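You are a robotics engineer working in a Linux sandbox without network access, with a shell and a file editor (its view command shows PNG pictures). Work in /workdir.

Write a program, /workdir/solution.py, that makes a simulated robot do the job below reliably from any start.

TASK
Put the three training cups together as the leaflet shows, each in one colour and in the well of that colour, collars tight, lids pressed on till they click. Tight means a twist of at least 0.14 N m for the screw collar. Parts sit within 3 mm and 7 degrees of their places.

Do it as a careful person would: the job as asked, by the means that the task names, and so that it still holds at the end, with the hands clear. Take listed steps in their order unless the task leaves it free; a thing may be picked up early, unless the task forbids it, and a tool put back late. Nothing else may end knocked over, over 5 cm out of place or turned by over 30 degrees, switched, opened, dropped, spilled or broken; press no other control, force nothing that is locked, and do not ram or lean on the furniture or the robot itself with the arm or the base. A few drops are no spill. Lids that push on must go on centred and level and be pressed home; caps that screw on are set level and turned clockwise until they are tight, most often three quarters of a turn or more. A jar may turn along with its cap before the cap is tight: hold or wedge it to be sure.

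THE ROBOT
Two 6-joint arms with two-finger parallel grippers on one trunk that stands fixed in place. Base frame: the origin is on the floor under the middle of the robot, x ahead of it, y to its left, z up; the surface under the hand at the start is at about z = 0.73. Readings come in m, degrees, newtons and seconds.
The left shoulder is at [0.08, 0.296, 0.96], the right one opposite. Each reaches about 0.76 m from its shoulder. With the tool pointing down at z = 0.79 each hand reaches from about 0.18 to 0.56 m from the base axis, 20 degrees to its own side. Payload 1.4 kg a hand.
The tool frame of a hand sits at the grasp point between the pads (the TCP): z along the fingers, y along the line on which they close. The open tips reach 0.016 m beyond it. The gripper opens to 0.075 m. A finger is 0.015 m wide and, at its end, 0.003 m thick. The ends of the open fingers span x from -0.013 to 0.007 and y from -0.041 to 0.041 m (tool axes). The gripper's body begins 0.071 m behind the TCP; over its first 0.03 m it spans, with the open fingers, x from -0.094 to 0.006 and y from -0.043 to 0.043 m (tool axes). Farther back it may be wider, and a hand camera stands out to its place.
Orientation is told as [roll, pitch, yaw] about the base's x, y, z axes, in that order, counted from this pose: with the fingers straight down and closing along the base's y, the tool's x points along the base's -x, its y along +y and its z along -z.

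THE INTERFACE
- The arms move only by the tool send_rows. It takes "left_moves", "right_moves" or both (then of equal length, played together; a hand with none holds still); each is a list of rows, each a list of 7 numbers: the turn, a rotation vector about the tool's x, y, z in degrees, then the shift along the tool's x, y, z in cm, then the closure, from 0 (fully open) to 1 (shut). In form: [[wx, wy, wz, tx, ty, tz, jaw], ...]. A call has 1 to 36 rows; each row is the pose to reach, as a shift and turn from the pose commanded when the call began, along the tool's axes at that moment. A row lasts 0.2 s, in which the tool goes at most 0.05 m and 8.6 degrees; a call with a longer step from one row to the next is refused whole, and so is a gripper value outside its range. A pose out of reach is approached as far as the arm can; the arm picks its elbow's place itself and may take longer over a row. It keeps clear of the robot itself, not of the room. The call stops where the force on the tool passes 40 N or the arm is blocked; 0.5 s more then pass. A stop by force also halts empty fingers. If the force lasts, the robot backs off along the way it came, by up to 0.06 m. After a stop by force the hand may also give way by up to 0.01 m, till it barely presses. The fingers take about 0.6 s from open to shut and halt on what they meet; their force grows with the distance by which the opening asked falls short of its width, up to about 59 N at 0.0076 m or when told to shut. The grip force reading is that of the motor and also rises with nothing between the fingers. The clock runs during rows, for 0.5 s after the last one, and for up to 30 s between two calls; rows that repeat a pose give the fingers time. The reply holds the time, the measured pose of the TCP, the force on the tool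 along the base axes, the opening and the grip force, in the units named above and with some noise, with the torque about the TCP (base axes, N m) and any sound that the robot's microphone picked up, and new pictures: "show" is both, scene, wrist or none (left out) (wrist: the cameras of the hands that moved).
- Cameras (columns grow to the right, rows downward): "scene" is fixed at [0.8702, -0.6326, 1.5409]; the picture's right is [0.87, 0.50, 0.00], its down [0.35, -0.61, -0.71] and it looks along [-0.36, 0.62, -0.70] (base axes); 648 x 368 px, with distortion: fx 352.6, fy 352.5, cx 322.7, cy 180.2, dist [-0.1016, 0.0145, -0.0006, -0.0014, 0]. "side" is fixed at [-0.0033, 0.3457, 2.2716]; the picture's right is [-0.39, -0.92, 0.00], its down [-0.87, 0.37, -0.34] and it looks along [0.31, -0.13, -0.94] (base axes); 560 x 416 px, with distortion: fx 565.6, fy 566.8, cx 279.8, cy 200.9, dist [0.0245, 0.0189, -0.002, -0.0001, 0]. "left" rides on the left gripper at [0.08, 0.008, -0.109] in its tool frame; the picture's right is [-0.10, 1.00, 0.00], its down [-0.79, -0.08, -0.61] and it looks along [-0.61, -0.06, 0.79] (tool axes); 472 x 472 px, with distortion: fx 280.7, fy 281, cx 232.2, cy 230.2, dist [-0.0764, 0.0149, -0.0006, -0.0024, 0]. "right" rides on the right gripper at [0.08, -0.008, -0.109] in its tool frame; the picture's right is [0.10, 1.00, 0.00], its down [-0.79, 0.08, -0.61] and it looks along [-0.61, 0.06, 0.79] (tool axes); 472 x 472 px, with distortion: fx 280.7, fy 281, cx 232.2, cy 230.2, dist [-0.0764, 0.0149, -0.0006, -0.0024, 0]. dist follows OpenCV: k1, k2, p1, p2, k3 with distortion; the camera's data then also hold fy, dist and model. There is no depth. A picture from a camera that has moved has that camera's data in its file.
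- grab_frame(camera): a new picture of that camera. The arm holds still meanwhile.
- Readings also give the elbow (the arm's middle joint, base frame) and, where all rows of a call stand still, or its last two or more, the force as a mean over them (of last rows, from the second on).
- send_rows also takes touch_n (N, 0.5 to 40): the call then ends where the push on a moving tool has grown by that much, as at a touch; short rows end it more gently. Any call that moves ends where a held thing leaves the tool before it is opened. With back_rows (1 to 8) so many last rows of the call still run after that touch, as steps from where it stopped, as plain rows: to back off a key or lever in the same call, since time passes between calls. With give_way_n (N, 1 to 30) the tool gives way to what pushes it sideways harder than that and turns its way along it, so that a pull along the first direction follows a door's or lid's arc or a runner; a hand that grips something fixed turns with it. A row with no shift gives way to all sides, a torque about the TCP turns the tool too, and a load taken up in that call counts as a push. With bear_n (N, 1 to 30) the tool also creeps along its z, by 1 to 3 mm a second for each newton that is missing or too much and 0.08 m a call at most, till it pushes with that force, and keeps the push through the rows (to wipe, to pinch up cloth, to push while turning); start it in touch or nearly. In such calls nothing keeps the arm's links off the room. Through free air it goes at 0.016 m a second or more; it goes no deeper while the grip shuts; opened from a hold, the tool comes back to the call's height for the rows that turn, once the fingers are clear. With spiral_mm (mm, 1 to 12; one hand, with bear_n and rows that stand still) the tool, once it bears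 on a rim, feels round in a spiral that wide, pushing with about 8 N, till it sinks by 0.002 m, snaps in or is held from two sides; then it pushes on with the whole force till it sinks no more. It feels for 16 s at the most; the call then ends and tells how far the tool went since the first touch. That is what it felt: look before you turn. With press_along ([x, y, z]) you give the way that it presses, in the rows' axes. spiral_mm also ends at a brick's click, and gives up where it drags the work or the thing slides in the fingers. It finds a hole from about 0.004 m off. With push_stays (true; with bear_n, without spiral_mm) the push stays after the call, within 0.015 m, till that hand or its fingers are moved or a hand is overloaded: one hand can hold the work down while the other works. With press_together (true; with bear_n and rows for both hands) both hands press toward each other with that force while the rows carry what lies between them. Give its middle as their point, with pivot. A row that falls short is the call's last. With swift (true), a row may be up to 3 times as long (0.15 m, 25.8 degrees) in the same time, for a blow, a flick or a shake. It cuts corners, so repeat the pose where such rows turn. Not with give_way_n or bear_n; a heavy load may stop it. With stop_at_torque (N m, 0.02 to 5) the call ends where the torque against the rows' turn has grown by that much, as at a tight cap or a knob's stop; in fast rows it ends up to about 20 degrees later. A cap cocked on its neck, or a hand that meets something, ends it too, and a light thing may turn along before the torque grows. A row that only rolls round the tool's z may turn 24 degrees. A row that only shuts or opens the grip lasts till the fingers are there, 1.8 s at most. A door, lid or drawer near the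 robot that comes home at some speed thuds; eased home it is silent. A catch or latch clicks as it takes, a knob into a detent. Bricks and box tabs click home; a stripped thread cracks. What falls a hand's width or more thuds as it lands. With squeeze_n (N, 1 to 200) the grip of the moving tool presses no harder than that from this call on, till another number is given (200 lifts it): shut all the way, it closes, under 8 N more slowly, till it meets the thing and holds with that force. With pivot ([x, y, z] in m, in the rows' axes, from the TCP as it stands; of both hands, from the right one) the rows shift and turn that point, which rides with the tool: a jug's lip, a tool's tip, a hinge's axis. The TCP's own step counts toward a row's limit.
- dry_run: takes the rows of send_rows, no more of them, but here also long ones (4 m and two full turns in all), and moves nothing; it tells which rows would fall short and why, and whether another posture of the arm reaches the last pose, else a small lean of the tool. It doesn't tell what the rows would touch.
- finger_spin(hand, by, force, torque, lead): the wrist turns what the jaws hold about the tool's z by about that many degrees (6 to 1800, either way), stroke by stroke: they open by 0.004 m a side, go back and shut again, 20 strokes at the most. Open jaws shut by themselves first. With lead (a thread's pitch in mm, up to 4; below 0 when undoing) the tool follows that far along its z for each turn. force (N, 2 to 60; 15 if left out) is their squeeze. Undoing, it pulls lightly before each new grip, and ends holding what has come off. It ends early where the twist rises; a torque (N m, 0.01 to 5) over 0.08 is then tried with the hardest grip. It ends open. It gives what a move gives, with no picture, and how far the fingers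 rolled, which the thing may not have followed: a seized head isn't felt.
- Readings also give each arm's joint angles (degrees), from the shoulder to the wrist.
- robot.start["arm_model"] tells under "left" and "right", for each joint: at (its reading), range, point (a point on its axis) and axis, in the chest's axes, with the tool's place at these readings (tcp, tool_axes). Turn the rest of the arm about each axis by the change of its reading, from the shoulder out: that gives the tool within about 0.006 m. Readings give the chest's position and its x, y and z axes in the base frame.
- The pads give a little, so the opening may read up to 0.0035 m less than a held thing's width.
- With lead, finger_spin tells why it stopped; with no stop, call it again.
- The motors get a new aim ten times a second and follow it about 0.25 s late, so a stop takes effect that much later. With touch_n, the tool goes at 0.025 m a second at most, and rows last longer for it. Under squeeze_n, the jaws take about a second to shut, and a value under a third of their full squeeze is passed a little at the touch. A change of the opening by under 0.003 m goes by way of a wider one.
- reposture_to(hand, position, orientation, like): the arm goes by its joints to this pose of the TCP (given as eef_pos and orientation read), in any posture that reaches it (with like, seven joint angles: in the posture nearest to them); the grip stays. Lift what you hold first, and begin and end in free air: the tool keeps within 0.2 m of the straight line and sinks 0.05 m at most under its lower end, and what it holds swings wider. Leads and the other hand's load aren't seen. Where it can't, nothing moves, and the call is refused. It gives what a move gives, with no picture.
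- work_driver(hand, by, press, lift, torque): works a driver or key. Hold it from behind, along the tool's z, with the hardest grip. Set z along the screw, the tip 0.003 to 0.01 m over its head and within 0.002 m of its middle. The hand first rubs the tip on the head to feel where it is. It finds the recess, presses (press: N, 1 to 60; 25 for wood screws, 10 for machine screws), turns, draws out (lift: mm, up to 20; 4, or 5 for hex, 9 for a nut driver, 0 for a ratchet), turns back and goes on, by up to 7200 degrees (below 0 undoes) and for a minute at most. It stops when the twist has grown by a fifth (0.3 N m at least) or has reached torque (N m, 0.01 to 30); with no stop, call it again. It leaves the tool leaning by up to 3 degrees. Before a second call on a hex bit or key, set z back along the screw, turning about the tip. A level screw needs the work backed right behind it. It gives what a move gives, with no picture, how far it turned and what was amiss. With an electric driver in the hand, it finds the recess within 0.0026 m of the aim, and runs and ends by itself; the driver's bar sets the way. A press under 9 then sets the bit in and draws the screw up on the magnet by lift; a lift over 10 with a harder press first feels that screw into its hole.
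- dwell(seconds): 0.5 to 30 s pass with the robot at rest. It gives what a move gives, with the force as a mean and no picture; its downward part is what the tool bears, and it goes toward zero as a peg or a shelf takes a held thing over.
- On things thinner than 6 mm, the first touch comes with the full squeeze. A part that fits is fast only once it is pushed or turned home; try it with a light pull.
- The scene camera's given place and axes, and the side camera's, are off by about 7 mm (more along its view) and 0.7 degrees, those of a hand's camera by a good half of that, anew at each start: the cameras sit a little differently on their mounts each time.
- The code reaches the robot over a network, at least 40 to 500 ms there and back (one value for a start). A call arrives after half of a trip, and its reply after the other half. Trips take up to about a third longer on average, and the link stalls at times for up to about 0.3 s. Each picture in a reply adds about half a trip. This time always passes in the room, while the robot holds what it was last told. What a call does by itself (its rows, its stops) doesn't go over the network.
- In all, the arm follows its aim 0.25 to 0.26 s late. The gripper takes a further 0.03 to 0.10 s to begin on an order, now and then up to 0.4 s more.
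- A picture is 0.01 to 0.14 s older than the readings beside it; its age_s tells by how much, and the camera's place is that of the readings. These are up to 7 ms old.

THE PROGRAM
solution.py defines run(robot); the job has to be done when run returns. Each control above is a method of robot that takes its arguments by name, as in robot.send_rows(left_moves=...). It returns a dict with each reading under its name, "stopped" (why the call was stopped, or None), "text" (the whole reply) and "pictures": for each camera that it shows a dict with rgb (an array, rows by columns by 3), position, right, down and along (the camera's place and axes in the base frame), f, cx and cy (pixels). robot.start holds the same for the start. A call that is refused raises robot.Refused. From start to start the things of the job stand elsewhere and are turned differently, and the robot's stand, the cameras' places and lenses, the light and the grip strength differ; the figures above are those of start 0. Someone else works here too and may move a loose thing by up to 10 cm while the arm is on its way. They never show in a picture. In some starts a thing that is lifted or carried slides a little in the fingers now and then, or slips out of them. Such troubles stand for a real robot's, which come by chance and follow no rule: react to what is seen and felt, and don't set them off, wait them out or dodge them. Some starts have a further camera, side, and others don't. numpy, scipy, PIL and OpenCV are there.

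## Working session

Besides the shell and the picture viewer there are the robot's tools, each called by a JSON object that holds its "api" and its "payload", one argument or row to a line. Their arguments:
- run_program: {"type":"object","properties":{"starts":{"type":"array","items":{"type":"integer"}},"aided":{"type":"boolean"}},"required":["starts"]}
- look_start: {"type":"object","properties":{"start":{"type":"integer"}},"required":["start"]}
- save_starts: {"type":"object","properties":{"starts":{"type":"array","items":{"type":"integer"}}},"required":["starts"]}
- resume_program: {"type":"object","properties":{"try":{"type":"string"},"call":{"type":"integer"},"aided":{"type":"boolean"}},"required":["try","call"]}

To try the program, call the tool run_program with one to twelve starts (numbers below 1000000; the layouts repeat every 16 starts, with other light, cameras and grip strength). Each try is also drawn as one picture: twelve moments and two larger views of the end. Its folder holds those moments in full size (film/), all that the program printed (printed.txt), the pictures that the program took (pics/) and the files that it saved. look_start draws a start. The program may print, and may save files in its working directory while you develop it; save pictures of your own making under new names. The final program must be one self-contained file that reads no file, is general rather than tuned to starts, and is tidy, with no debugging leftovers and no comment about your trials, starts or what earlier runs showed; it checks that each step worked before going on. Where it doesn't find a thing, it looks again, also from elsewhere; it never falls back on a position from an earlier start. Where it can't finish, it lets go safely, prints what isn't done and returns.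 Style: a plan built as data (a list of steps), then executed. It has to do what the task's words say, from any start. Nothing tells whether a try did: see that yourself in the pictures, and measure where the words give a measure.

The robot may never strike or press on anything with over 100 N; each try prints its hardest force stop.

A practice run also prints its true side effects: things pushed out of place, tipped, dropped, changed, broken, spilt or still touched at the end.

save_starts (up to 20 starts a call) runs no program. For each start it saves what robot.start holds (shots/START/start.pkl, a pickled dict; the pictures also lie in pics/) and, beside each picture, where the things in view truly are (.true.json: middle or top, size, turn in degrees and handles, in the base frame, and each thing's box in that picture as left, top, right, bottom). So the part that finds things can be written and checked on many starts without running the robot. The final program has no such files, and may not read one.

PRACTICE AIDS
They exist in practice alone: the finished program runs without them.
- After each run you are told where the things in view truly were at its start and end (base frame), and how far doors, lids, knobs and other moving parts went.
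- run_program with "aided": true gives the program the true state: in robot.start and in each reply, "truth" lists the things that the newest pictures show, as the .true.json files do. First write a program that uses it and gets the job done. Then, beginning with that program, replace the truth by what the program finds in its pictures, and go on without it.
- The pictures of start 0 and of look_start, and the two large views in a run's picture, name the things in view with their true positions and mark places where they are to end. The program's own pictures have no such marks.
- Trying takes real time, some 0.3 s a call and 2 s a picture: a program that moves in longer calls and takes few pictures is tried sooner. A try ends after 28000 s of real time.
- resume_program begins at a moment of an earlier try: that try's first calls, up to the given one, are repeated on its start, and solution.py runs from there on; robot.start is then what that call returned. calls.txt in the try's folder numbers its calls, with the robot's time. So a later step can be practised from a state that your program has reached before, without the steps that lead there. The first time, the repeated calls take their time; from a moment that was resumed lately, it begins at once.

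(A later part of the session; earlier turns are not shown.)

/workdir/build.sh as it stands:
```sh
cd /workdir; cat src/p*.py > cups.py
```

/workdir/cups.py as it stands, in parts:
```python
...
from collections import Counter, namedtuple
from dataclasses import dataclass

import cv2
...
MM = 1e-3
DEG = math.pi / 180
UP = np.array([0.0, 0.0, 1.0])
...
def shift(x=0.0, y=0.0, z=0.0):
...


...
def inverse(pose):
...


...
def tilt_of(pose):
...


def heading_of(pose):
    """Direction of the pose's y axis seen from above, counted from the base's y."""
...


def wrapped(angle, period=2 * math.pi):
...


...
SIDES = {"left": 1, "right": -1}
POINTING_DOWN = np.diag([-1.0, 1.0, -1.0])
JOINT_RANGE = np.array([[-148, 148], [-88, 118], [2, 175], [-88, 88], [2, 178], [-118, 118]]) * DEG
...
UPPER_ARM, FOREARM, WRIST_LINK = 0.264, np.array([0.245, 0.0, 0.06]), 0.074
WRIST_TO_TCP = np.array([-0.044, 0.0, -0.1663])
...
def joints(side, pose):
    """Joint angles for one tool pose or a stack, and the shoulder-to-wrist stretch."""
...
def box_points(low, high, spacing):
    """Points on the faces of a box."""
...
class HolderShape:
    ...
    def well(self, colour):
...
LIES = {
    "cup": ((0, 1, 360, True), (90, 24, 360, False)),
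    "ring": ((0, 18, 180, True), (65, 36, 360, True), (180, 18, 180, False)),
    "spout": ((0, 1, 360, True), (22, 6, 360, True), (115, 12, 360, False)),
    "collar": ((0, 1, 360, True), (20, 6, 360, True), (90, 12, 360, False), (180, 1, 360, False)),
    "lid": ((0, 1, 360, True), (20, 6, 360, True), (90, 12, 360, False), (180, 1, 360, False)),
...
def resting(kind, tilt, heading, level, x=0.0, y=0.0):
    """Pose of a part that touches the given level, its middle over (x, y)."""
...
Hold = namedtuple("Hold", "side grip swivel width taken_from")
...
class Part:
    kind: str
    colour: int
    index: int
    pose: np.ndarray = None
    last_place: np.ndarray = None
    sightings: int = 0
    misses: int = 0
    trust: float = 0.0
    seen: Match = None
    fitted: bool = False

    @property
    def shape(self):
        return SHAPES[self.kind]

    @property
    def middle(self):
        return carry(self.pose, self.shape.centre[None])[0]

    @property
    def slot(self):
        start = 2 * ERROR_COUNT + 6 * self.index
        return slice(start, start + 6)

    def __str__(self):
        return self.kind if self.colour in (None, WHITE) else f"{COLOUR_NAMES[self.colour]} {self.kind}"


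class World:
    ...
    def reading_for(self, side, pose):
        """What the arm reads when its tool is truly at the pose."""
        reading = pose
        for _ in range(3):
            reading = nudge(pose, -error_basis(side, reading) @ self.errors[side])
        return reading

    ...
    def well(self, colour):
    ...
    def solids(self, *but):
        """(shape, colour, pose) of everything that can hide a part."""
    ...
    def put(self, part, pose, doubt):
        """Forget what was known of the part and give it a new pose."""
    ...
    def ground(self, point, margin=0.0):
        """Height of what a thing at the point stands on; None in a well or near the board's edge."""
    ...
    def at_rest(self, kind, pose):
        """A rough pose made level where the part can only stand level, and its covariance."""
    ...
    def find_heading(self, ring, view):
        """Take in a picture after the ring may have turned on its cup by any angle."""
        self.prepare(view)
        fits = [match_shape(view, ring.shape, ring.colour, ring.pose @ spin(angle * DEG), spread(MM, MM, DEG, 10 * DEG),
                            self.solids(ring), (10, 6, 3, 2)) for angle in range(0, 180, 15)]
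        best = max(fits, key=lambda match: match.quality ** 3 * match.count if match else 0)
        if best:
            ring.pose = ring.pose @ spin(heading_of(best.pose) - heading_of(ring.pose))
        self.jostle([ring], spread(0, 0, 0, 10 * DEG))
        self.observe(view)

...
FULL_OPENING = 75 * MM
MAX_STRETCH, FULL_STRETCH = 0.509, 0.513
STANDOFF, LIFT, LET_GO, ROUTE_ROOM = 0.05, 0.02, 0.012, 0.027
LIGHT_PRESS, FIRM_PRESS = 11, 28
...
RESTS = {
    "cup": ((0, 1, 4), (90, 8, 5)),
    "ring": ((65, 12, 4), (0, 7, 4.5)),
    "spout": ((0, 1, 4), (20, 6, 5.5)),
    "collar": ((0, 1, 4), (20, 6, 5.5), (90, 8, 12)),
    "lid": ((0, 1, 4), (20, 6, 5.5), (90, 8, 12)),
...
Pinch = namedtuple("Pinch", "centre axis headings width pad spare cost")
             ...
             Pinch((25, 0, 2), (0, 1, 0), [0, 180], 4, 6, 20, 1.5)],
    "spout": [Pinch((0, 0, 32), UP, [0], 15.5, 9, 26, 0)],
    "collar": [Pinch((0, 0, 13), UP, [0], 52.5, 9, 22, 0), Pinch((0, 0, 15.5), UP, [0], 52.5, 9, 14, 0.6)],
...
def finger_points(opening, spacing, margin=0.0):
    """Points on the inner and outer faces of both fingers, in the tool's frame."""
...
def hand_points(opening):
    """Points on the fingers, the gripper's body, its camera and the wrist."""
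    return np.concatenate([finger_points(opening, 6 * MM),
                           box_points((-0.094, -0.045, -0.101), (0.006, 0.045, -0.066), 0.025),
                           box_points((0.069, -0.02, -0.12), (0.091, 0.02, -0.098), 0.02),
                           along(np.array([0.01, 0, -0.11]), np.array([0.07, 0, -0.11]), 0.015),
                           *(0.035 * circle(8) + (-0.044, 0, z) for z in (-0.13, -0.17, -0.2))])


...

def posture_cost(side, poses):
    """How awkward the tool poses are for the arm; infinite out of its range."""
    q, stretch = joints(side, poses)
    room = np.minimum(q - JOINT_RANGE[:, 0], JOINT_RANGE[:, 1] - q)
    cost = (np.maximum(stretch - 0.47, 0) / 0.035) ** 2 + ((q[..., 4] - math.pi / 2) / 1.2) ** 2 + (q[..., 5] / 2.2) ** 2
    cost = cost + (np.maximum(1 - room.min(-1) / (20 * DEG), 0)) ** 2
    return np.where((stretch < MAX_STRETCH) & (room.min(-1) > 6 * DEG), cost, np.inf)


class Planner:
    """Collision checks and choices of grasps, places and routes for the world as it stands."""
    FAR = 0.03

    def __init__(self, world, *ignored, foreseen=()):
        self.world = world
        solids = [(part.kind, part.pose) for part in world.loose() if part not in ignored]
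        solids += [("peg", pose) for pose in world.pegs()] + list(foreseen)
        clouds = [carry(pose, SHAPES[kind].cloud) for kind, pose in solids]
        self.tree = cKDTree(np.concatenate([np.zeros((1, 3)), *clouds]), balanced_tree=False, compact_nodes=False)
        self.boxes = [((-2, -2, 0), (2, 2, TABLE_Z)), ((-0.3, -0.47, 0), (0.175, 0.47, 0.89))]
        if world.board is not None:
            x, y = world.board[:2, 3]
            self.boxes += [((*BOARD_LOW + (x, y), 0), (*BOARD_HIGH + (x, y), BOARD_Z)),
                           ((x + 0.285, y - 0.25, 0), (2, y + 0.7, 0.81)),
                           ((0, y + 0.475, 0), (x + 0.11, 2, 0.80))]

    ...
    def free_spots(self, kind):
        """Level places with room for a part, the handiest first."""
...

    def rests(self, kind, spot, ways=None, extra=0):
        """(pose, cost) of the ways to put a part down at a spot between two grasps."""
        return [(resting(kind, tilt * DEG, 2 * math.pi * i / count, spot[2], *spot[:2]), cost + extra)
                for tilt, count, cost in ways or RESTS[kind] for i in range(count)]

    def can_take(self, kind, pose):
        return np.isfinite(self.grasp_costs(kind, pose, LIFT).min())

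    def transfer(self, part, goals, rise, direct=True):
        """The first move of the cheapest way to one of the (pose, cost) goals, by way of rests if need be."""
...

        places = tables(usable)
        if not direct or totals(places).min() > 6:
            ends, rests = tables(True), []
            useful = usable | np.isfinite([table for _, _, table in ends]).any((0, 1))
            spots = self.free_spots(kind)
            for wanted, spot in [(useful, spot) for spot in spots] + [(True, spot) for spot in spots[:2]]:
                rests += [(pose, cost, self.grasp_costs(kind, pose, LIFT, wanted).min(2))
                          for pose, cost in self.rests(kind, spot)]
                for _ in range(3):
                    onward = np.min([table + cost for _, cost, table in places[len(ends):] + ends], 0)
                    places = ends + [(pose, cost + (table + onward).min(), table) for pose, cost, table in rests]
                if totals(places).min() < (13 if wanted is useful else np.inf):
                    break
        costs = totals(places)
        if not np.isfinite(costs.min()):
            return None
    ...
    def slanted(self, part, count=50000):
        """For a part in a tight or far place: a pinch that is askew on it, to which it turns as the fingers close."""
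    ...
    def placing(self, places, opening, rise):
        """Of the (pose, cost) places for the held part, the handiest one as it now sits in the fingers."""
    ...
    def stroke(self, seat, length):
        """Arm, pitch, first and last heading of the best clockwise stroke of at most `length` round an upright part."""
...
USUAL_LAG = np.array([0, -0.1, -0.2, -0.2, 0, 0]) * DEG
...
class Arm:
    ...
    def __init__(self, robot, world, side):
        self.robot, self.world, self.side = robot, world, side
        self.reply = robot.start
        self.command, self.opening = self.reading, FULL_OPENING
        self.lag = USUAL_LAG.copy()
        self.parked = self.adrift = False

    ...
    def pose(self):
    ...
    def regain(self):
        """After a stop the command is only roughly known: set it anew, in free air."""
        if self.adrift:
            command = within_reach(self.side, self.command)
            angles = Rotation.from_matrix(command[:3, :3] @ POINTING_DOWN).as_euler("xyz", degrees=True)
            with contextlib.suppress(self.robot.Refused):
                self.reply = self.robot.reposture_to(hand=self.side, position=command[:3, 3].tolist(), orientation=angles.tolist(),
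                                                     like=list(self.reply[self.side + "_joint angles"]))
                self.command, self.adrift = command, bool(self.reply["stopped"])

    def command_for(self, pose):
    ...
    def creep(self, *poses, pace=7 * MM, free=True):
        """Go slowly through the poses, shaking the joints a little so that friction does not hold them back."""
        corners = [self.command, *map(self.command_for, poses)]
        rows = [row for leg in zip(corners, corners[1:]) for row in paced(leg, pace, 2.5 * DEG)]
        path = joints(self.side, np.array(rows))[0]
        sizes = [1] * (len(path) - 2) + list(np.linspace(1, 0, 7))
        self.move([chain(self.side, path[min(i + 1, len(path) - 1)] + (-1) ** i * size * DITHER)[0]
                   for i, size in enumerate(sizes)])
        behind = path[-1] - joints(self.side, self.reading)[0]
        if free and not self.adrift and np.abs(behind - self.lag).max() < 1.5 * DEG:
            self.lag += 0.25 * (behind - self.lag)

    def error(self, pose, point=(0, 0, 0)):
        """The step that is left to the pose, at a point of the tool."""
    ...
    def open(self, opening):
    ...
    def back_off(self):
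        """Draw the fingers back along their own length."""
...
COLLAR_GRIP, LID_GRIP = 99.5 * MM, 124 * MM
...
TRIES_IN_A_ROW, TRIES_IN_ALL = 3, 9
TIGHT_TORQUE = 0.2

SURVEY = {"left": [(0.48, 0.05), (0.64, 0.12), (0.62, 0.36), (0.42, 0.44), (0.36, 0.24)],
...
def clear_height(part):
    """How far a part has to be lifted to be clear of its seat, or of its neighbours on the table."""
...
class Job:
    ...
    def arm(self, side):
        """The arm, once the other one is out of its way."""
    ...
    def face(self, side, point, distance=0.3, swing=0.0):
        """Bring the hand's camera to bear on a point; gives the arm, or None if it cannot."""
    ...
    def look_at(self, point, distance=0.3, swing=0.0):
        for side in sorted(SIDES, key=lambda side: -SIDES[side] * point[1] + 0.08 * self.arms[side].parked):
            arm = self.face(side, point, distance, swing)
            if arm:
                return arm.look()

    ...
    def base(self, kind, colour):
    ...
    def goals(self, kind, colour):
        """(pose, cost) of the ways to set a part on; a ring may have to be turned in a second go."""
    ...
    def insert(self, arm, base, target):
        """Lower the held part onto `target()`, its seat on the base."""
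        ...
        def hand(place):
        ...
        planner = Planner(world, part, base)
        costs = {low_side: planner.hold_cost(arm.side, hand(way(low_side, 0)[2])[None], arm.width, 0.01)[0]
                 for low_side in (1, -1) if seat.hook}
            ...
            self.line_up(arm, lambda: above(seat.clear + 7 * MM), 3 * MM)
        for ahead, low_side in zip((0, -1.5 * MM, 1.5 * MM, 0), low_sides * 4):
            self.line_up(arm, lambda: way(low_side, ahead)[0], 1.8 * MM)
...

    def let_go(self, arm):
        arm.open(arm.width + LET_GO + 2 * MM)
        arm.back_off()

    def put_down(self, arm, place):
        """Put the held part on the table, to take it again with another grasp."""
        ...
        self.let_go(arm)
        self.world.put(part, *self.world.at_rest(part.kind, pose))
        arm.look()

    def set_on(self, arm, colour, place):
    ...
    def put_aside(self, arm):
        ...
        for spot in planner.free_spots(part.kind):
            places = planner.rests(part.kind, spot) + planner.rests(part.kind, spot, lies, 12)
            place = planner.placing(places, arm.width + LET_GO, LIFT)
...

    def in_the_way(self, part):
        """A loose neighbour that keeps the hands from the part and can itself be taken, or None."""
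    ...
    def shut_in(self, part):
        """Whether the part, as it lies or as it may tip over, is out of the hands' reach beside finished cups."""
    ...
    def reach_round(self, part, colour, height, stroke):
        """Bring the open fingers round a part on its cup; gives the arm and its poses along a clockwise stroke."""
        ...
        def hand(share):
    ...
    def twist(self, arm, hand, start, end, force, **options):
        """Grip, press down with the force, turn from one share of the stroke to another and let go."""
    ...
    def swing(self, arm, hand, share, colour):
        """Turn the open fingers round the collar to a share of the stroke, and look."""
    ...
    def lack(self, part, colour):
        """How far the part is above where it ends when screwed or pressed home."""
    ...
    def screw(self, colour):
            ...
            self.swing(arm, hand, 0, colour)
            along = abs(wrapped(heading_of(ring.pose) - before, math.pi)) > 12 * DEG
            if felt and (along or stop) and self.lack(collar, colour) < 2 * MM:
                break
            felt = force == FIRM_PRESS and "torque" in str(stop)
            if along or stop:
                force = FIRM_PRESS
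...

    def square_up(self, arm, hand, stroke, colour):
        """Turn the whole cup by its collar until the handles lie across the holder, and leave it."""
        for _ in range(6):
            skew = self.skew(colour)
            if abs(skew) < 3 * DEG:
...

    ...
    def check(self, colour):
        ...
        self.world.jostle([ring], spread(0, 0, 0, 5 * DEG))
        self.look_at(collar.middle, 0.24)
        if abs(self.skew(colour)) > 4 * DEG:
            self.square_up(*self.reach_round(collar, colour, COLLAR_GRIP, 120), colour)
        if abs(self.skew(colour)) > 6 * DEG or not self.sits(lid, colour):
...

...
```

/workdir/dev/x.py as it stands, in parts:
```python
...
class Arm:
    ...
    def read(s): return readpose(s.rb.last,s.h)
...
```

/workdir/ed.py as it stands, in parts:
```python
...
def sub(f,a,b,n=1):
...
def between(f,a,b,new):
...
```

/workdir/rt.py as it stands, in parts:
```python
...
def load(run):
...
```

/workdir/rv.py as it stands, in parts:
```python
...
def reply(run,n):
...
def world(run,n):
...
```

```bash
cd /workdir; cat > e1.py <<'EOF'
from ed import *
between(P,'def posture_cost(side, poses):','class Planner:','''def wrist_is_clear(poses, q):
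    """Whether the wrist's motors keep off the things on the table and off the robot's own base."""
    x, _, z = np.moveaxis(poses[..., :3, 3] - poses[..., :3, :3] @ POINTING_DOWN @ WRIST_TO_TCP, -1, 0)
    pitch = q[..., 1:4].sum(-1) - math.pi
    ahead = x + WRIST_LINK * np.sin(pitch) * np.cos(q[..., 0]) - BASE_FRONT
    above = z + WRIST_LINK * np.cos(pitch) - BASE_TOP
    return (z > 0.86) & (z - 0.08 * np.sin(pitch) > 0.85) & (np.hypot(np.maximum(ahead, 0), np.maximum(above, 0)) > 0.06)


def posture_cost(side, poses):
    """How awkward the tool poses are for the arm; infinite out of its range."""
    q, stretch = joints(side, poses)
    room = np.minimum(q - JOINT_RANGE[:, 0], JOINT_RANGE[:, 1] - q).min(-1)
    lean = np.arccos(np.clip(-poses[..., 2, 2], -1, 1))
    strains = [np.maximum(stretch - 0.47, 0) / 0.035, (q[..., 4] - math.pi / 2) / 1.2, q[..., 5] / 2.2,
               np.maximum(1 - room / (20 * DEG), 0), np.maximum(lean - 50 * DEG, 0) / (15 * DEG)]
    allowed = (stretch < MAX_STRETCH) & (room > 6 * DEG) & (lean < MAX_LEAN) & wrist_is_clear(poses, q)
    return np.where(allowed, np.square(strains).sum(0), np.inf)


''')
sub(P,'MAX_STRETCH, FULL_STRETCH = 0.509, 0.513\n','MAX_STRETCH, FULL_STRETCH, MAX_LEAN = 0.509, 0.513, 78 * DEG\nBASE_FRONT, BASE_TOP = 0.175, 0.89\n')
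sub(P,'(0.175, 0.47, 0.89))]','(BASE_FRONT, 0.47, BASE_TOP))]')
sub(P,'''    return np.concatenate([finger_points(opening, 6 * MM),
''','''    finger_root = box_points((-0.097, opening / 2, -0.08), (0.006, opening / 2 + 0.024, -0.06), 0.025)
    return np.concatenate([finger_points(opening, 6 * MM), finger_root, finger_root * (1, -1, 1),
''')
sub(P,'Pinch((0, 0, 32), UP','Pinch((0, 0, 33.5), UP')
sub(X,'TIGHT_TORQUE = 0.2\n','TIGHT_TORQUE = 0.16\n')
sub(X,'''            along = abs(wrapped(heading_of(ring.pose) - before, math.pi)) > 12 * DEG
            if felt and (along or stop) and self.lack(collar, colour) < 2 * MM:
                break
            felt = force == FIRM_PRESS and "torque" in str(stop)
''','''            along = 12 * DEG < (before - heading_of(ring.pose)) % math.pi < share * stroke + 20 * DEG
            resisted = force == FIRM_PRESS and (along or "torque" in str(stop))
            if felt and resisted and self.lack(collar, colour) < 2 * MM:
                break
            felt = resisted
''')
between(X,'''        for _ in range(6):
            skew = self.skew(colour)''','''        arm.back_off()

    def press''','''        side_view = max(np.linspace(0, 1, 13), key=lambda share: abs(math.sin(heading_of(hand(share)))))
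        for _ in range(6):
            self.swing(arm, hand, side_view, colour)
            if abs(self.skew(colour)) < 3 * DEG:
                break
            share = np.clip(self.skew(colour) / stroke, -1, 1)
            start = np.clip(side_view, max(-share, 0), min(1 - share, 1))
            if start != side_view:
                self.swing(arm, hand, start, colour)
            self.twist(arm, hand, start, start + share, 0)
''')
sub(W,'''self.solids(ring), (10, 6, 3, 2)) for angle in range(0, 180, 15)]''','''self.solids(ring), (10, 6, 3, 2)) for angle in np.arange(0, 180, 7.5)]''')
sub(X,'arm = self.face(side, point, distance, swing)\n','arm = self.face(side, point, distance, -SIDES[side] * swing)\n')
sub(X,'self.look_at(collar.middle, 0.24)','self.look_at(collar.middle, 0.24, 25 * DEG)')
sub(X,'self.square_up(*self.reach_round(collar, colour, COLLAR_GRIP, 120), colour)','self.square_up(*self.reach_round(lid, colour, COLLAR_GRIP, 120), colour)')
sub(X,'zip((0, -1.5 * MM, 1.5 * MM, 0), low_sides * 4)','zip((0, -2 * MM, 2 * MM, -3.5 * MM), low_sides * 4)')
sub(X,'''        self.lag = USUAL_LAG.copy()
''','''        self.lag, self.learning_rate = USUAL_LAG.copy(), 0.25
''')
sub(X,'''                self.command, self.adrift = command, bool(self.reply["stopped"])
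''','''                self.command, self.adrift, self.learning_rate = command, bool(self.reply["stopped"]), 0.8
''')
sub(X,'''            self.lag += 0.25 * (behind - self.lag)
''','''            self.lag += self.learning_rate * (behind - self.lag)
            self.learning_rate = max(0.6 * self.learning_rate, 0.25)
''')
sub(X,'''        for _ in range(3):
            if np.linalg.norm(self.error(pose)[:3] * (1, 1, 0.5))''','''        for _ in range(5):
            if np.linalg.norm(self.error(pose)[:3] * (1, 1, 0.5))''')
EOF
python3 e1.py; sh build.sh; python3 -c "import cups"; cat ed.py; cat s9.py; grep -n "def box_points" -A8 src/*.py; ls shots | tr '\n' ' '
```

```text
import sys
def sub(f,a,b,n=1):
    p='/workdir/src/'+f;s=open(p).read()
    assert s.count(a)>=1,(f,a[:60])
    assert n!=1 or s.count(a)==1,('many',f,a[:60])
    open(p,'w').write(s.replace(a,b))
def between(f,a,b,new):
    p='/workdir/src/'+f;s=open(p).read();i=s.index(a);j=s.index(b,i) if b else len(s)
    open(p,'w').write(s[:i]+new+s[j:])
G,S,V,W,P,X='p1_geo.py','p2_shapes.py','p3_vision.py','p4_world.py','p5_plan.py','p6_exec.py'
from s1 import *
def survey(s):
    f=f'lab/w{s}.pk'
    import os
    if os.path.exists(f): return pickle.load(open(f,'rb'))
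    L=load('018_start'+s);w=World()
    R=[(i,r,h) for i,(n,k,r) in enumerate(L[:16]) for h in SIDES if h in r.get('pictures',{})]
    for h in SIDES: w.mounts[h],q=find_mount(View(L[0][2],h))
    for i,r,h in R[2:]+R[:2]: w.observe(View(r,h))
    pickle.dump(w,open(f,'wb'));return w
SEAT={'cup':0,'ring':.080,'spout':.092,'collar':.091,'lid':.1095}
def desc(side,M):
    q,d=joints(side,M);return f'{side[0]} q{np.round(q[3:]/DEG).astype(int)} d{d:.3f} lean{math.acos(-M[2,2])/DEG:.0f}'
def beta(g): return round(math.atan2(-g[2,0],-g[2,2])/DEG)
if __name__=='__main__':
  t0=time.time();print({k:len(grasps(k).cost) for k in ASSEMBLY},len(hand_points(.07)),time.time()-t0)
  for s in sys.argv[1].split(','):
    w=survey(s);print('==',s);T0=time.time()
    for p in w.parts[1:]:
        if p.pose is None: continue
        c=(p.index-1)%3;seat=w.well(c)@shift(z=SEAT[p.kind])
        goals=[(seat@spin(a*DEG),0 if abs(a-90)<20 else 4) for a in range(0,180,15)] if p.kind=='ring' else [(seat,0)]
        for n in range(4):
            t0=time.time()
            try: side,g,place,cost=Planner(w,p).transfer(p,goals,SEATS[p.kind].clear+.01)
            except Trouble as e: print('  FAIL',e,np.round(p.pose[:3,3],3),round(tilt_of(p.pose)/DEG));break
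            done=place is None
            if cost>4 or n: print('  ',p,np.round(p.pose[:3,3],3),'t%.0f'%(tilt_of(p.pose)/DEG),desc(side,p.pose@g.pose),'b%.0f'%(math.acos(-g.pose[2,2])/DEG),'w%.0f'%(g.width*1000),'c%.1f'%cost,'goal' if done else np.round(place[:3,3],2),'%.1fs'%(time.time()-t0))
            if not done: p.pose=place if p.kind in('ring','cup') else shift(*place[:2,3],w.ground(place[:3,3]))
            if done: p.pose=seat@spin(math.pi/2);break
    t0=time.time()
    for c in range(3):
        co=w.parts[10+c];o=Planner(w,co,*w.parts[13:]).stroke(w.well(c)@shift(z=.0995),120);print('  stroke',o[0],np.round(np.array(o[1:])/DEG),end='')
    print(' %.1fs total %.0fs'%(time.time()-t0,time.time()-T0))
src/p2_shapes.py:18:def box_points(low, high, spacing):
src/p2_shapes.py-19-    """Points on the faces of a box."""
src/p2_shapes.py-20-    ticks = [np.linspace(a, b, int((b - a) / spacing) + 2) for a, b in zip(low, high)]
src/p2_shapes.py-21-    grid = np.stack(np.meshgrid(*ticks), -1).reshape(-1, 3)
src/p2_shapes.py-22-    return grid[(np.isclose(grid, low) | np.isclose(grid, high)).any(1)]
src/p2_shapes.py-23-
src/p2_shapes.py-24-
src/p2_shapes.py-25-class Shape:
src/p2_shapes.py-26-    """A solid of revolution about z from its (radius, height) profile, with optional handles."""
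0 1 10 11 12 13 14 15 2 3 4 5 6 7 8 9 
```

```bash
cd /workdir; cat src/p2_shapes.py
```

```text
# ---------------------------------------------------------------- shapes

RAY_STEPS = np.linspace(0, 1, 48, dtype=np.float32) ** 1.3


def circle(count):
    angles = (np.arange(count) + 0.5) * 2 * math.pi / count
    return np.c_[np.cos(angles), np.sin(angles), np.zeros(count)]


def along(a, b, spacing):
    """Evenly spaced points between a and b."""
    count = max(1, round(np.linalg.norm(b - a) / spacing))
    return a + (b - a) * (np.arange(count)[:, None] + 0.5) / count


def box_points(low, high, spacing):
    """Points on the faces of a box."""
    ticks = [np.linspace(a, b, int((b - a) / spacing) + 2) for a, b in zip(low, high)]
    grid = np.stack(np.meshgrid(*ticks), -1).reshape(-1, 3)
    return grid[(np.isclose(grid, low) | np.isclose(grid, high)).any(1)]


class Shape:
    """A solid of revolution about z from its (radius, height) profile, with optional handles."""
    CELL = 0.25 * MM
    TUBE = 4 * MM

    def __init__(self, profile, handle=()):
        self.profile = np.array(profile, float) * MM
        self.handle = np.array(handle, float).reshape(-1, 2) * MM
        ends = np.roll(self.profile, -1, 0)
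        normals = unit((ends - self.profile)[:, ::-1] * (1, -1))
        self.section = np.zeros((520, 160), np.uint8)
        corners = np.round((self.profile + (0, 0.01)) / self.CELL * 16).astype(np.int32)
        cv2.fillPoly(self.section, [corners], 1, shift=4)

        out, rims, flanks = circle(56), [], []
        for i, (radius, height) in enumerate(self.profile):
            before, after = normals[i - 1], normals[i]
            if radius > MM:
                convex = before[0] * after[1] > before[1] * after[0]
                rims.append(np.c_[radius * out + height * UP, before[0] * out + before[1] * UP,
                                  after[0] * out + after[1] * UP, cross(UP, out),
                                  np.tile([convex, before @ after < 0.5], (len(out), 1))])
            if after[0] > 0.2:
                flanks += [[*point, *after, sign] for sign in (1, -1)
                           for point in along(self.profile[i], ends[i], 3 * MM)]
        self.rims, self.flanks = np.concatenate(rims), np.array(flanks)

        tubes = [[0, sign * y, z, 0, sign * (b - a)[0], (b - a)[1]] for sign in (1, -1)
                 for a, b in zip(self.handle, self.handle[1:]) for y, z in along(a, b, 3 * MM)]
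        self.tubes = np.array(tubes).reshape(-1, 6)
        sketch = np.full((200, 160), 255, np.uint8)
        cv2.polylines(sketch, [np.round((self.handle + (0, 0.08)) * 2000).astype(np.int32)], False, 0)
        self.tube_distance = cv2.distanceTransform(sketch, cv2.DIST_L2, 5) / 2000

        self.cloud = self.surface(4 * MM)
        self.centre = UP * (self.cloud[:, 2].min() + self.cloud[:, 2].max()) / 2
        self.radius = np.linalg.norm(self.cloud - self.centre, axis=1).max() + MM

    def surface(self, spacing):
        patches = []
        for a, b in zip(self.profile, np.roll(self.profile, -1, 0)):
            if a[0] + b[0] > MM:
                for radius, height in np.r_[[a], along(a, b, spacing)]:
                    patches.append(radius * circle(int(2 * math.pi * radius / spacing) + 1) + height * UP)
        for a, b in zip(self.handle, self.handle[1:]):
            normal = unit(np.array([0, a[1] - b[1], b[0] - a[0]]))
            hoop = self.TUBE * circle(int(0.026 / spacing)) @ np.array([(1, 0, 0), normal, (0, 0, 0)])
            for y, z in along(a, b + unit(b - a) * 3 * MM, spacing):
                patches += [(hoop + (0, y, z)) * (1, sign, 1) for sign in (1, -1)]
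        return np.concatenate(patches)

    def contains(self, x, y, z):
        column = np.minimum(np.sqrt(x * x + y * y) / self.CELL + 0.5, 159).astype(int)
        solid = self.section[np.clip((z + 0.01) / self.CELL + 0.5, 0, 519).astype(int), column] > 0
        if len(self.handle):
            gap = self.tube_distance[np.clip((z + 0.08) * 2000 + 0.5, 0, 199).astype(int),
                                     np.minimum(np.abs(y) * 2000 + 0.5, 159).astype(int)]
            solid |= gap * gap + x * x < (self.TUBE - 0.4 * MM) ** 2
        return solid

    def outline(self, eye, colour):
        """Edge points that face the eye: places, tangents, normals, silhouette flags, colours."""
        point, before, after, tangent, (convex, sharp) = *np.split(self.rims[:, :12], 4, 1), self.rims[:, 12:].T > 0
        first, second = (((eye - point) * normal).sum(1) > 0 for normal in (before, after))
        grazed = convex & (first != second)
        rims = np.c_[point, tangent, unit(before + after), grazed][grazed | (sharp & first & second)]

        radius, height, out, up, sign = self.flanks.T
        cos = (radius - up * (eye[2] - height) / out) / max(math.hypot(eye[0], eye[1]), 1e-6)
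        angle = math.atan2(eye[1], eye[0]) + sign * np.arccos(np.clip(cos, -1, 1))
        x, y = np.cos(angle), np.sin(angle)
        flanks = np.c_[radius * x, radius * y, height, -up * x, -up * y, out,
                       out * x, out * y, up, np.ones(len(x))][np.abs(cos) < 1]

        point, tangent = self.tubes[:, :3], unit(self.tubes[:, 3:])
        normal = unit(cross(tangent, eye - point))
        tubes = [np.c_[point + self.TUBE * n, tangent, n, np.ones(len(n))] for n in (normal, -normal)]
        rows = np.concatenate([rims, flanks, *tubes])
        return rows[:, :3], rows[:, 3:6], rows[:, 6:9], rows[:, 9] > 0, np.full(len(rows), colour)


class HolderShape:
    """The wooden holder: three wells, each with a coloured floor and a coloured dot."""
    HALF = np.array([42 * MM, 145 * MM])
    TOP, FLOOR, WELL, PITCH = 27 * MM, 7.4 * MM, 27 * MM, 95 * MM
    handle = ()

    def __init__(self):
        rows = []
        for colour in (TEAL, YELLOW, PINK):
            well = self.well(colour)
            for centre, radius, count, tint in ((well * (1, 1, 0) + self.TOP * UP, self.WELL, 48, -1),
                                                (well + 0.1 * MM * UP, 20 * MM, 40, colour),
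                                                ((-34.3 * MM, well[1], self.TOP + 0.1 * MM), 4.7 * MM, 16, colour)):
                out = circle(count)
                rows.append(np.c_[centre + radius * out, cross(UP, out), out if tint >= 0 else -out,
                                  np.full(count, tint)])
        for out in np.array([(1, 0, 0), (-1, 0, 0), (0, 1, 0), (0, -1, 0)], float):
            middle = out * np.r_[self.HALF, 0] + self.TOP * UP
            half = cross(UP, out) * np.r_[self.HALF - 15 * MM, 0]
            rows.append(np.array([[*point, *unit(half), *out, -1]
                                  for point in along(middle - half, middle + half, 6 * MM)]))
        self.rows = np.concatenate(rows)
        self.cloud = box_points(np.r_[-self.HALF, 0], np.r_[self.HALF, self.TOP], 6 * MM)
        self.centre, self.radius = UP * self.TOP / 2, 0.152

    def well(self, colour):
        return np.array([0, self.PITCH * (1 - colour), self.FLOOR])

    def contains(self, x, y, z):
        aside = y - np.clip(np.round(y / self.PITCH), -1, 1) * self.PITCH
        hollow = (x * x + aside * aside < self.WELL ** 2) & (z > self.FLOOR)
        return (np.abs(x) < self.HALF[0]) & (np.abs(y) < self.HALF[1]) & (z > 0) & (z < self.TOP) & ~hollow

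    def outline(self, eye, colour):
        rows = self.rows
        return rows[:, :3], rows[:, 3:6], rows[:, 6:9], rows[:, 9] >= 0, rows[:, 9].astype(int)


def blocks(shape, starts, directions, length=1.0):
    """Which of the rays, given in the shape's frame, run into it."""
    middle = ((shape.centre - starts) * directions).sum(1)
    square = shape.radius ** 2 - ((shape.centre - starts) ** 2).sum(1) + middle ** 2
    half = np.sqrt(np.maximum(square, 0))
    near, far = np.maximum(middle - half, 0.8 * MM), np.minimum(middle + half, length)
    hit = (square > 0) & (far > near)
    if hit.any():
        first = (starts[hit] + near[hit, None] * directions[hit]).T.astype(np.float32)
        run = ((far - near)[hit, None] * directions[hit]).T.astype(np.float32)
        hit[hit] = shape.contains(*(first[..., None] + run[..., None] * RAY_STEPS)).any(1)
    return hit


SHAPES = {
    "cup": Shape([(0, 0), (24, 0), (25.9, 2.5), (25.9, 80.1), (21.1, 80), (21.1, 83), (21.7, 85), (21.7, 95.3),
                  (20.8, 97.8), (18.3, 97.8), (18.3, 3), (0, 3)]),
    "ring": Shape([(22.2, 0), (28, 0), (28, 4.1), (22.2, 4.1)],
                  [(30, 0.2), (45.5, -1.4), (50.4, -17.9), (50.3, -25.2), (43.5, -51)]),
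    "spout": Shape([(0, 0), (16.6, 0), (17.6, 1.3), (17.6, 6), (20.8, 6), (21, 8), (12.5, 8), (12.5, 19),
                    (8.1, 25.4), (7.5, 35.3), (6.5, 36.9), (5, 37.9), (0, 38)]),
    "collar": Shape([(22.8, 0), (26.5, 0), (26.5, 17.1), (25.7, 18.2), (21.6, 18.1), (21.5, 23.6), (20.2, 25),
                     (13.8, 24.9), (13.5, 15.6), (22.8, 15.6)]),
    "lid": Shape([(22, 0), (24.9, 0), (24.9, 25.9), (23.9, 29.8), (22.2, 32.4), (19.2, 34.6), (15.9, 35.1),
                  (0, 35.1), (0, 32), (22, 29)]),
    "peg": Shape([(0, 0), (24.5, 0), (24.5, 58), (21.5, 61), (0, 61)]),
    "floor": Shape([(0, 0), (20, 0), (20, 1), (0, 1)]),
    "holder": HolderShape(),
}
ASSEMBLY = ("cup", "ring", "spout", "collar", "lid")

# Ways a part may lie: tilt, number of directions to try, over which angle, and whether it is usual.
LIES = {
    "cup": ((0, 1, 360, True), (90, 24, 360, False)),
    "ring": ((0, 18, 180, True), (65, 36, 360, True), (180, 18, 180, False)),
    "spout": ((0, 1, 360, True), (22, 6, 360, True), (115, 12, 360, False)),
    "collar": ((0, 1, 360, True), (20, 6, 360, True), (90, 12, 360, False), (180, 1, 360, False)),
    "lid": ((0, 1, 360, True), (20, 6, 360, True), (90, 12, 360, False), (180, 1, 360, False)),
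}


def resting(kind, tilt, heading, level, x=0.0, y=0.0):
    """Pose of a part that touches the given level, its middle over (x, y)."""
    shape, axes = SHAPES[kind], turn((0, 0, heading)) @ turn((0, tilt, 0))
    middle = axes @ shape.centre
    return frame(axes, (x - middle[0], y - middle[1], level - (shape.cloud @ axes[2]).min()))
```

```bash
cd /workdir; ls runs | tail -40 | tr '\n' ' '; ls runs/023_start0/w | grep step | head -3; cat > s18.py <<'EOF'
import sys,os,glob,pickle,time
os.environ['OMP_NUM_THREADS']=os.environ['OPENBLAS_NUM_THREADS']='1'
sys.path.insert(0,'/workdir')
import cups as C
from cups import *
def desc(side,M):
    q,d=joints(side,M);return f'{side[0]} q{np.round(q[3:]/DEG).astype(int)} d{d:.3f} lean{math.acos(-M[2,2])/DEG:.0f}'
class J(Job):
    def __init__(s,w): s.world=w
if len(sys.argv)>2: exec(sys.argv[2])
for s in sys.argv[1].split(','):
    f=sorted(glob.glob(f'runs/02[1-4]_start{s}/w/step01_*.pk'))[-1]
    w=pickle.load(open(f,'rb'))[2];j=J(w);print('==',s,f);N=0;tot=0
    def move(p,c,direct=True,depth=0):
        global N,tot
        t0=time.time();pl=Planner(w,p);tr=pl.transfer(p,j.goals(p.kind,c),clear_height(p),direct);sl=''
        if tr is None:
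            ct=pl.can_take(p.kind,p.pose);b=not ct and j.in_the_way(p)
            if b and depth<2: print('   blocker',b,'for',p);move(b,1,False,depth+1);return False
            sl='SLANT ct%d'%ct
            try: tr=pl.slanted(p)
            except Trouble as e: print('  FAIL',sl,e,np.round(p.pose[:3,3],3),round(tilt_of(p.pose)/DEG));return True
        side,g,place,cost=tr;N+=1
        if sl:
            sp=pl.free_spots(p.kind);place=None
            for spot in sp:
                lies=[(tilt,12,0 if usual else 6) for tilt,_,_,usual in LIES[p.kind]]
                w.held=p;w.hold=Hold(side,None,None,None,None);w.grip=inverse(g.pose)
                place=pl.placing(pl.rests(p.kind,spot)+pl.rests(p.kind,spot,lies,12),g.width+LET_GO,LIFT);w.held=None
                if place is not None: break
            if place is None: print('  FAIL no put aside',p);return True
        done=place is None
        if cost>7 or not done or sl: print('  ',sl,p,np.round(p.pose[:3,3],2),'t%.0f'%(tilt_of(p.pose)/DEG),desc(side,p.pose@g.pose),'b%.0f'%(math.acos(-g.pose[2,2])/DEG),'w%.0f'%(g.width*1000),'c%.1f'%cost,'blind'*int(g.blind),'goal' if done else (np.round(place[:2,3],2),'t%.0f'%(tilt_of(place)/DEG)),'%.0fs'%(time.time()-t0),flush=True)
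        if not done: p.pose=place if p.kind in('ring','cup') else shift(*place[:2,3],w.ground(place[:3,3]))
        return done
    for p in w.parts[4:]:
        for _ in range(3):
            if p.pose is not None and j.shut_in(p): print('   early',end='');move(p,1,False)
    for p in w.parts[1:]:
        if p.pose is None: continue
        c=(p.index-1)%3
        for n in range(6):
            if move(p,c): break
        else: print('  FAIL loop',p)
        p.pose=j.goals(p.kind,c)[0][0];p.fitted=True
    print('   moves',N,end=' ')
    for c in range(3):
        co=w.parts[10+c];o=Planner(w,co,*w.parts[13:]).stroke(w.well(c)@shift(z=.0995),120);print('  stroke',o[0],np.round(np.array(o[1:])/DEG),end='')
    print(flush=True)
EOF
(python3 s18.py 0,1,2,3,4,5,6,7 > o1.txt 2>&1 &  python3 s18.py 8,9,10,11,12,13,14,15 > o2.txt 2>&1; wait); cat o1.txt o2.txt
```

```text
018_start26 018_start28 018_start29 018_start30 019_start0 020_start0 020_start1 020_start10 020_start11 020_start2 020_start3 020_start4 020_start5 020_start6 020_start7 020_start8 020_start9 021_start0 021_start3 021_start6 021_start9 022_start3 023_start0 023_start1 023_start3 023_start6 023_start9 024_start1 024_start10 024_start11 024_start12 024_start13 024_start14 024_start15 024_start2 024_start4 024_start5 024_start7 024_start8 025_start2 step00_0.pk
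step01_24.pk
step02_42.pk
== 0 runs/023_start0/w/step01_24.pk
Traceback (most recent call last):
  File "/workdir/s18.py", line 38, in <module>
    if p.pose is not None and j.shut_in(p): print('   early',end='');move(p,1,False)
                              ~~~~~~~~~^^^
  File "/workdir/cups.py", line 1988, in shut_in
    on_peg = any(np.linalg.norm((peg - part.pose)[:2, 3]) < 0.015 for peg in world.pegs())
                                                                             ~~~~~~~~~~^^
  File "/workdir/cups.py", line 815, in pegs
    return [] if self.board is None else [self.board @ shift(x, y) for x, y in PEG_PLACES]
                 ^^^^^^^^^^
  File "/workdir/cups.py", line 790, in board
    return self.workplace.pose
           ^^^^^^^^^^^^^^
AttributeError: 'World' object has no attribute 'workplace'
== 8 runs/024_start8/w/step01_33.pk
    teal cup [0.37 0.41 0.76] t90 l q[ 17  74 -37] d0.264 lean17 b75 w52 c10.6  (array([ 0.36, -0.21]), 't90') 0s
   moves 15   stroke left [ 10.  50. -70.]  stroke left [ 10.  30. -90.]  stroke right [ 15.  90. -30.]
== 9 runs/023_start9/w/step01_24.pk
Traceback (most recent call last):
  File "/workdir/s18.py", line 38, in <module>
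    if p.pose is not None and j.shut_in(p): print('   early',end='');move(p,1,False)
                              ~~~~~~~~~^^^
  File "/workdir/cups.py", line 1988, in shut_in
    on_peg = any(np.linalg.norm((peg - part.pose)[:2, 3]) < 0.015 for peg in world.pegs())
                                                                             ~~~~~~~~~~^^
  File "/workdir/cups.py", line 815, in pegs
    return [] if self.board is None else [self.board @ shift(x, y) for x, y in PEG_PLACES]
                 ^^^^^^^^^^
  File "/workdir/cups.py", line 790, in board
    return self.workplace.pose
           ^^^^^^^^^^^^^^
AttributeError: 'World' object has no attribute 'workplace'
```

```bash
cd /workdir; python3 - <<'EOF'
s=open('s18.py').read()
s=s.replace("j=J(w);print","j=J(w);w.__dict__.setdefault('workplace',Part('board',None,16,w.holder.pose));print")
open('s18.py','w').write(s)
EOF
time (python3 s18.py 0,1,2,3,4,5,6,7 > o1.txt 2>&1 &  python3 s18.py 8,9,10,11,12,13,14,15 > o2.txt 2>&1; wait); cat o1.txt o2.txt | sed 's/array//; s/runs.*//' | cut -c1-150
```

```text
== 0 
   early    teal ring [ 0.65 -0.07  0.79] t7 r q[19 96 15] d0.484 lean42 b45 w56 c5.3  (([0.27, 0.03]), 't0') 3s
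   moves 16   stroke left [ 10.  50. -70.]  stroke left [ 10.  30. -90.]  stroke right [ 10.  80. -40.]
== 1 
   early    pink ring [ 0.66 -0.04  0.8 ] t0 r q[ 21 100  10] d0.498 lean45 b45 w56 c6.5  (([ 0.31, -0.  ]), 't0') 3s
    yellow cup [0.38 0.35 0.76] t91 l q[36 95 -6] d0.316 lean10 b100 w52 c10.2  (([0.33, 0.16]), 't90') 0s
   moves 17   stroke left [ 10.  40. -80.]  stroke right [ 15.  90. -30.]  stroke right [ 10.  70. -50.]
== 2 
   moves 15   stroke left [ 10.  50. -70.]  stroke left [ 10.  30. -90.]  stroke right [ 10.  80. -40.]
== 3 
    teal cup [0.38 0.41 0.76] t90 l q[ 21 109  -8] d0.281 lean19 b90 w52 c11.7  (([ 0.26, -0.03]), 't90') 0s
    yellow cup [0.39 0.21 0.76] t90 l q[40 85 20] d0.340 lean10 b100 w52 c10.8  (([ 0.29, -0.05]), 't90') 0s
   moves 17   stroke left [ 10.  40. -80.]  stroke right [ 20.  90. -30.]  stroke right [ 10.  70. -50.]
== 4 
    pink ring [0.69 0.09 0.76] t70 l q[ 30  94 -26] d0.512 lean42 b90 w4 c21.4 blind (([0.31, 0.39]), 't65') 7s
    pink ring [0.31 0.39 0.76] t65 l q[  1 102  -9] d0.223 lean20 b50 w8 c10.0  goal 4s
   moves 16   stroke left [ 10.  50. -70.]  stroke left [ 10.  30. -90.]  stroke right [ 15.  90. -30.]
== 5 
    teal cup [0.38 0.19 0.76] t90 r q[  39  102 -112] d0.463 lean17 b75 w52 c8.1  goal 0s
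   moves 15   stroke left [ 15.  30. -90.]  stroke right [ 10.  80. -40.]  stroke right [ 10.  70. -50.]
== 6 
   early    yellow ring [0.65 0.09 0.79] t7 l q[ 22 103  25] d0.485 lean41 b45 w56 c6.1  (([0.33, 0.3 ]), 't0') 3s
   moves 16   stroke left [ 15.  30. -90.]  stroke right [ 10.  80. -40.]  stroke right [ 10.  70. -50.]
== 7 
   early   SLANT ct0 pink ring [0.65 0.07 0.8 ] t0 l q[17 96  9] d0.478 lean43 b43 w56 c1.8  (([0.29, 0.06]), 't0') 1s
   moves 16   stroke left [ 10.  50. -70.]  stroke left [ 10.  30. -90.]  stroke right [ 10.  80. -40.]
== 8 
    teal cup [0.37 0.41 0.76] t90 l q[ 17  74 -37] d0.264 lean17 b75 w52 c10.6  (([ 0.36, -0.21]), 't90') 0s
   moves 15   stroke left [ 10.  50. -70.]  stroke left [ 10.  30. -90.]  stroke right [ 15.  90. -30.]
== 9 
   early    teal ring [0.66 0.04 0.79] t7 l q[13 95 13] d0.485 lean47 b50 w56 c5.7  (([0.27, 0.06]), 't0') 3s
   moves 16   stroke left [ 10.  50. -70.]  stroke left [ 10.  50. -70.]  stroke left [ 10.  30. -90.]
== 10 
   early    teal ring [ 0.66 -0.04  0.77] t64 l q[13 85 30] d0.501 lean51 b90 w4 c15.3 blind (([0.27, 0.05]), 't65') 6s
   early    pink ring [0.57 0.15 0.77] t65 l q[44 83 33] d0.479 lean16 b55 w8 c15.5  (([0.34, 0.43]), 't65') 6s
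    teal ring [0.27 0.05 0.76] t65 l q[ 54 103  72] d0.419 lean16 b55 w8 c7.1  goal 3s
    pink ring [0.34 0.43 0.76] t65 l q[ 50 116  36] d0.408 lean28 b55 w8 c7.1  goal 3s
   moves 17   stroke left [ 10.  50. -70.]  stroke left [ 15.  50. -70.]  stroke left [ 25.  30. -90.]
== 11 
   moves 15   stroke left [ 10.  50. -70.]  stroke left [ 10.  40. -80.]  stroke right [ 20.  90. -30.]
== 12 
   early    pink ring [0.68 0.14 0.79] t7 l q[ 27 105  27] d0.498 lean41 b45 w56 c7.1  (([0.29, 0.18]), 't0') 3s
   early   SLANT ct0 spout [ 0.69 -0.01  0.74] t22 r q[ 10 102  22] d0.507 lean55 b76 w16 c3.5  (([ 0.33, -0.07]), 't20') 1s
   moves 17   stroke left [ 10.  50. -70.]  stroke left [ 10.  30. -90.]  stroke right [ 10.  80. -40.]
== 13 
   early    pink ring [0.57 0.09 0.77] t65 l q[ 49  97 -45] d0.485 lean14 b60 w8 c16.9  (([0.29, 0.23]), 't65') 8s
    pink ring [0.29 0.23 0.76] t65 r q[33 90 37] d0.478 lean23 b45 w8 c7.3  goal 4s
   moves 16   stroke left [ 10.  50. -70.]  stroke left [ 10.  30. -90.]  stroke right [ 10.  80. -40.]
== 14 
   early    teal ring [ 0.71 -0.01  0.79] t9 r q[ 16  85 -16] d0.496 lean46 b50 w8 c8.1 blind (([ 0.35, -0.09]), 't0') 3s
   early    pink ring [0.73 0.22 0.79] t7 l q[22 91 -7] d0.506 lean46 b50 w56 c7.6  (([0.31, 0.15]), 't0') 3s
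   early   SLANT ct0 teal collar [ 0.74 -0.12  0.74] t23 r q[23 85 -6] d0.518 lean51 b74 w52 c3.7  (([ 0.27, -0.  ]), 't20') 4s
   moves 18   stroke left [ 15.  50. -70.]  stroke left [ 15.  40. -80.]  stroke right [ 25.  70. -10.]
== 15 
   early    teal ring [ 0.64 -0.08  0.8 ] t0 r q[ 9 85 -5] d0.461 lean45 b45 w56 c5.0  (([0.35, 0.27]), 't0') 3s
   moves 16   stroke left [ 15.  50. -70.]  stroke left [ 15.  40. -80.]  stroke left [ 25.  20. -90.]
real	2m5.857s
user	3m43.395s
sys	0m2.661s
```

```bash
cd /workdir; cat > e1.py <<'EOF'
from ed import *
sub(G,'from dataclasses import dataclass\n','from dataclasses import dataclass, field\n')
sub(W,'''    fitted: bool = False
''','''    fitted: bool = False
    rest_tilts: list = field(default_factory=list)
''')
between(P,'    def rests(self, kind, spot','    def can_take','''    def rests(self, part, spot, ways=None, extra=0):
        """(pose, cost) of the ways to put a part down at a spot; a way that it was put before costs more."""
        return [(resting(part.kind, tilt * DEG, 2 * math.pi * i / count, spot[2], *spot[:2]),
                 cost + extra + 5 * part.rest_tilts.count(tilt))
                for tilt, count, cost in ways or RESTS[part.kind] for i in range(count)]

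''')
sub(P,'in self.rests(kind, spot)]','in self.rests(part, spot)]')
sub(X,'places = planner.rests(part.kind, spot) + planner.rests(part.kind, spot, lies, 12)','places = planner.rests(part, spot) + planner.rests(part, spot, lies, 12)')
sub(X,'''        self.world.put(part, *self.world.at_rest(part.kind, pose))
''','''        self.world.put(part, *self.world.at_rest(part.kind, pose))
        part.rest_tilts.append(round(tilt_of(place) / DEG))
''')
EOF
python3 e1.py; sh build.sh
cat > s19.py <<'EOF'
# lying rings at free spots: cost of direct way / via rests, in a world with cups in wells
import sys
sys.argv=[sys.argv[0]]+sys.argv[1:]
src=open('s18.py').read().split("if len(sys.argv)>2")[0];exec(src)
for s in sys.argv[1].split(','):
    f=sorted(glob.glob(f'runs/024_start{s}/w/step05_*.pk'))[-1]
    w=pickle.load(open(f,'rb'))[2];j=J(w);print('==',s)
    for q in w.parts: q.rest_tilts=[]
    for c in (0,2):
      p=w.parts[4+c];old=p.pose;spots=Planner(w,p).free_spots('ring')
      for spot in spots[:2]:
        for h in range(0,360,60):
            p.pose=resting('ring',65*DEG,(h+10)*DEG,spot[2],*spot[:2]);p.rest_tilts=[0];out=[]
            for n in range(4):
                t0=time.time();tr=Planner(w,p).transfer(p,j.goals('ring',c),clear_height(p))
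                if tr is None: out.append('NONE');break
                side,g,place,cost=tr
                out.append('%s b%.0f w%.0f c%.1f%s %s'%(side[0],math.acos(-g.pose[2,2])/DEG,g.width*1000,cost,'B'*int(g.blind),'goal' if place is None else 't%.0f'%(tilt_of(place)/DEG)))
                if place is None: break
                p.pose=place;p.rest_tilts.append(round(tilt_of(place)/DEG))
            print(c,np.round(spot[:2],2),h,' | '.join(out),flush=True)
      p.pose=old
EOF
export OMP_NUM_THREADS=1; time (python3 s19.py 8 > o1.txt 2>&1 &  python3 s19.py 12 > o2.txt 2>&1; wait); cat o1.txt o2.txt
```

```text
== 8
0 [ 0.33 -0.18] 0 r b90 w4 c13.8B t65 | l b45 w8 c6.1 goal
0 [ 0.33 -0.18] 60 l b45 w8 c6.3 goal
0 [ 0.33 -0.18] 120 l b45 w8 c6.5 goal
0 [ 0.33 -0.18] 180 l b55 w8 c7.0 goal
0 [ 0.33 -0.18] 240 r b50 w8 c10.8 goal
0 [ 0.33 -0.18] 300 l b90 w4 c14.7B t65 | l b45 w8 c6.6 goal
0 [ 0.27 -0.06] 0 l b90 w4 c14.4B t65 | l b45 w8 c6.6 goal
0 [ 0.27 -0.06] 60 l b50 w8 c6.7 goal
0 [ 0.27 -0.06] 120 l b50 w8 c6.5 goal
0 [ 0.27 -0.06] 180 r b90 w4 c14.2B t65 | l b45 w8 c6.1 goal
0 [ 0.27 -0.06] 240 r b65 w8 c14.3 t65 | l b50 w8 c6.5 goal
0 [ 0.27 -0.06] 300 r b65 w8 c14.8 t65 | l b50 w8 c6.5 goal
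2 [ 0.33 -0.18] 0 r b90 w4 c15.0B t65 | r b45 w8 c6.7 goal
2 [ 0.33 -0.18] 60 l b50 w8 c10.2 goal
2 [ 0.33 -0.18] 120 r b45 w8 c7.3 goal
2 [ 0.33 -0.18] 180 r b50 w8 c7.2 goal
2 [ 0.33 -0.18] 240 r b45 w8 c6.8 goal
2 [ 0.33 -0.18] 300 r b50 w8 c8.0 goal
2 [ 0.27 -0.06] 0 r b90 w4 c15.0B t65 | r b45 w8 c6.7 goal
2 [ 0.27 -0.06] 60 l b50 w8 c11.0 goal
2 [ 0.27 -0.06] 120 r b45 w8 c7.5 goal
2 [ 0.27 -0.06] 180 r b70 w8 c14.6 t65 | r b45 w8 c6.7 goal
2 [ 0.27 -0.06] 240 r b50 w8 c7.3 goal
2 [ 0.27 -0.06] 300 r b50 w8 c7.8 goal
== 12
0 [0.33 0.3 ] 0 l b90 w4 c14.3B t65 | l b50 w8 c6.5 goal
0 [0.33 0.3 ] 60 l b55 w8 c7.5 goal
0 [0.33 0.3 ] 120 l b50 w8 c6.8 goal
0 [0.33 0.3 ] 180 l b45 w8 c6.2 goal
0 [0.33 0.3 ] 240 l b45 w8 c6.7 goal
0 [0.33 0.3 ] 300 l b55 w8 c12.1 goal
0 [ 0.31 -0.3 ] 0 l b90 w4 c15.5B t65 | l b50 w8 c6.7 goal
0 [ 0.31 -0.3 ] 60 r b50 w8 c11.4 goal
0 [ 0.31 -0.3 ] 120 r b50 w8 c10.8 goal
0 [ 0.31 -0.3 ] 180 l b90 w4 c15.9B t65 | l b45 w8 c6.3 goal
0 [ 0.31 -0.3 ] 240 r b50 w8 c11.3 goal
0 [ 0.31 -0.3 ] 300 l b110 w8 c17.1 t65 | l b50 w8 c7.7 goal
2 [0.33 0.27] 0 l b90 w4 c15.6B t65 | r b50 w8 c7.1 goal
2 [0.33 0.27] 60 l b50 w8 c11.7 goal
2 [0.33 0.27] 120 l b50 w8 c11.0 goal
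2 [0.33 0.27] 180 r b45 w8 c8.1 goal
2 [0.33 0.27] 240 l b50 w8 c10.6 goal
2 [0.33 0.27] 300 r b45 w8 c7.2 goal
2 [0.27 0.15] 0 l b90 w4 c15.8B t65 | r b50 w8 c8.1 goal
2 [0.27 0.15] 60 l b50 w8 c11.2 goal
2 [0.27 0.15] 120 l b50 w8 c10.8 goal
2 [0.27 0.15] 180 r b70 w8 c14.5 t65 | r b45 w8 c6.6 goal
2 [0.27 0.15] 240 r b50 w8 c7.1 goal
2 [0.27 0.15] 300 l b90 w4 c15.3B t65 | r b50 w8 c7.1 goal
real	2m47.671s
user	5m10.041s
sys	0m3.738s
```

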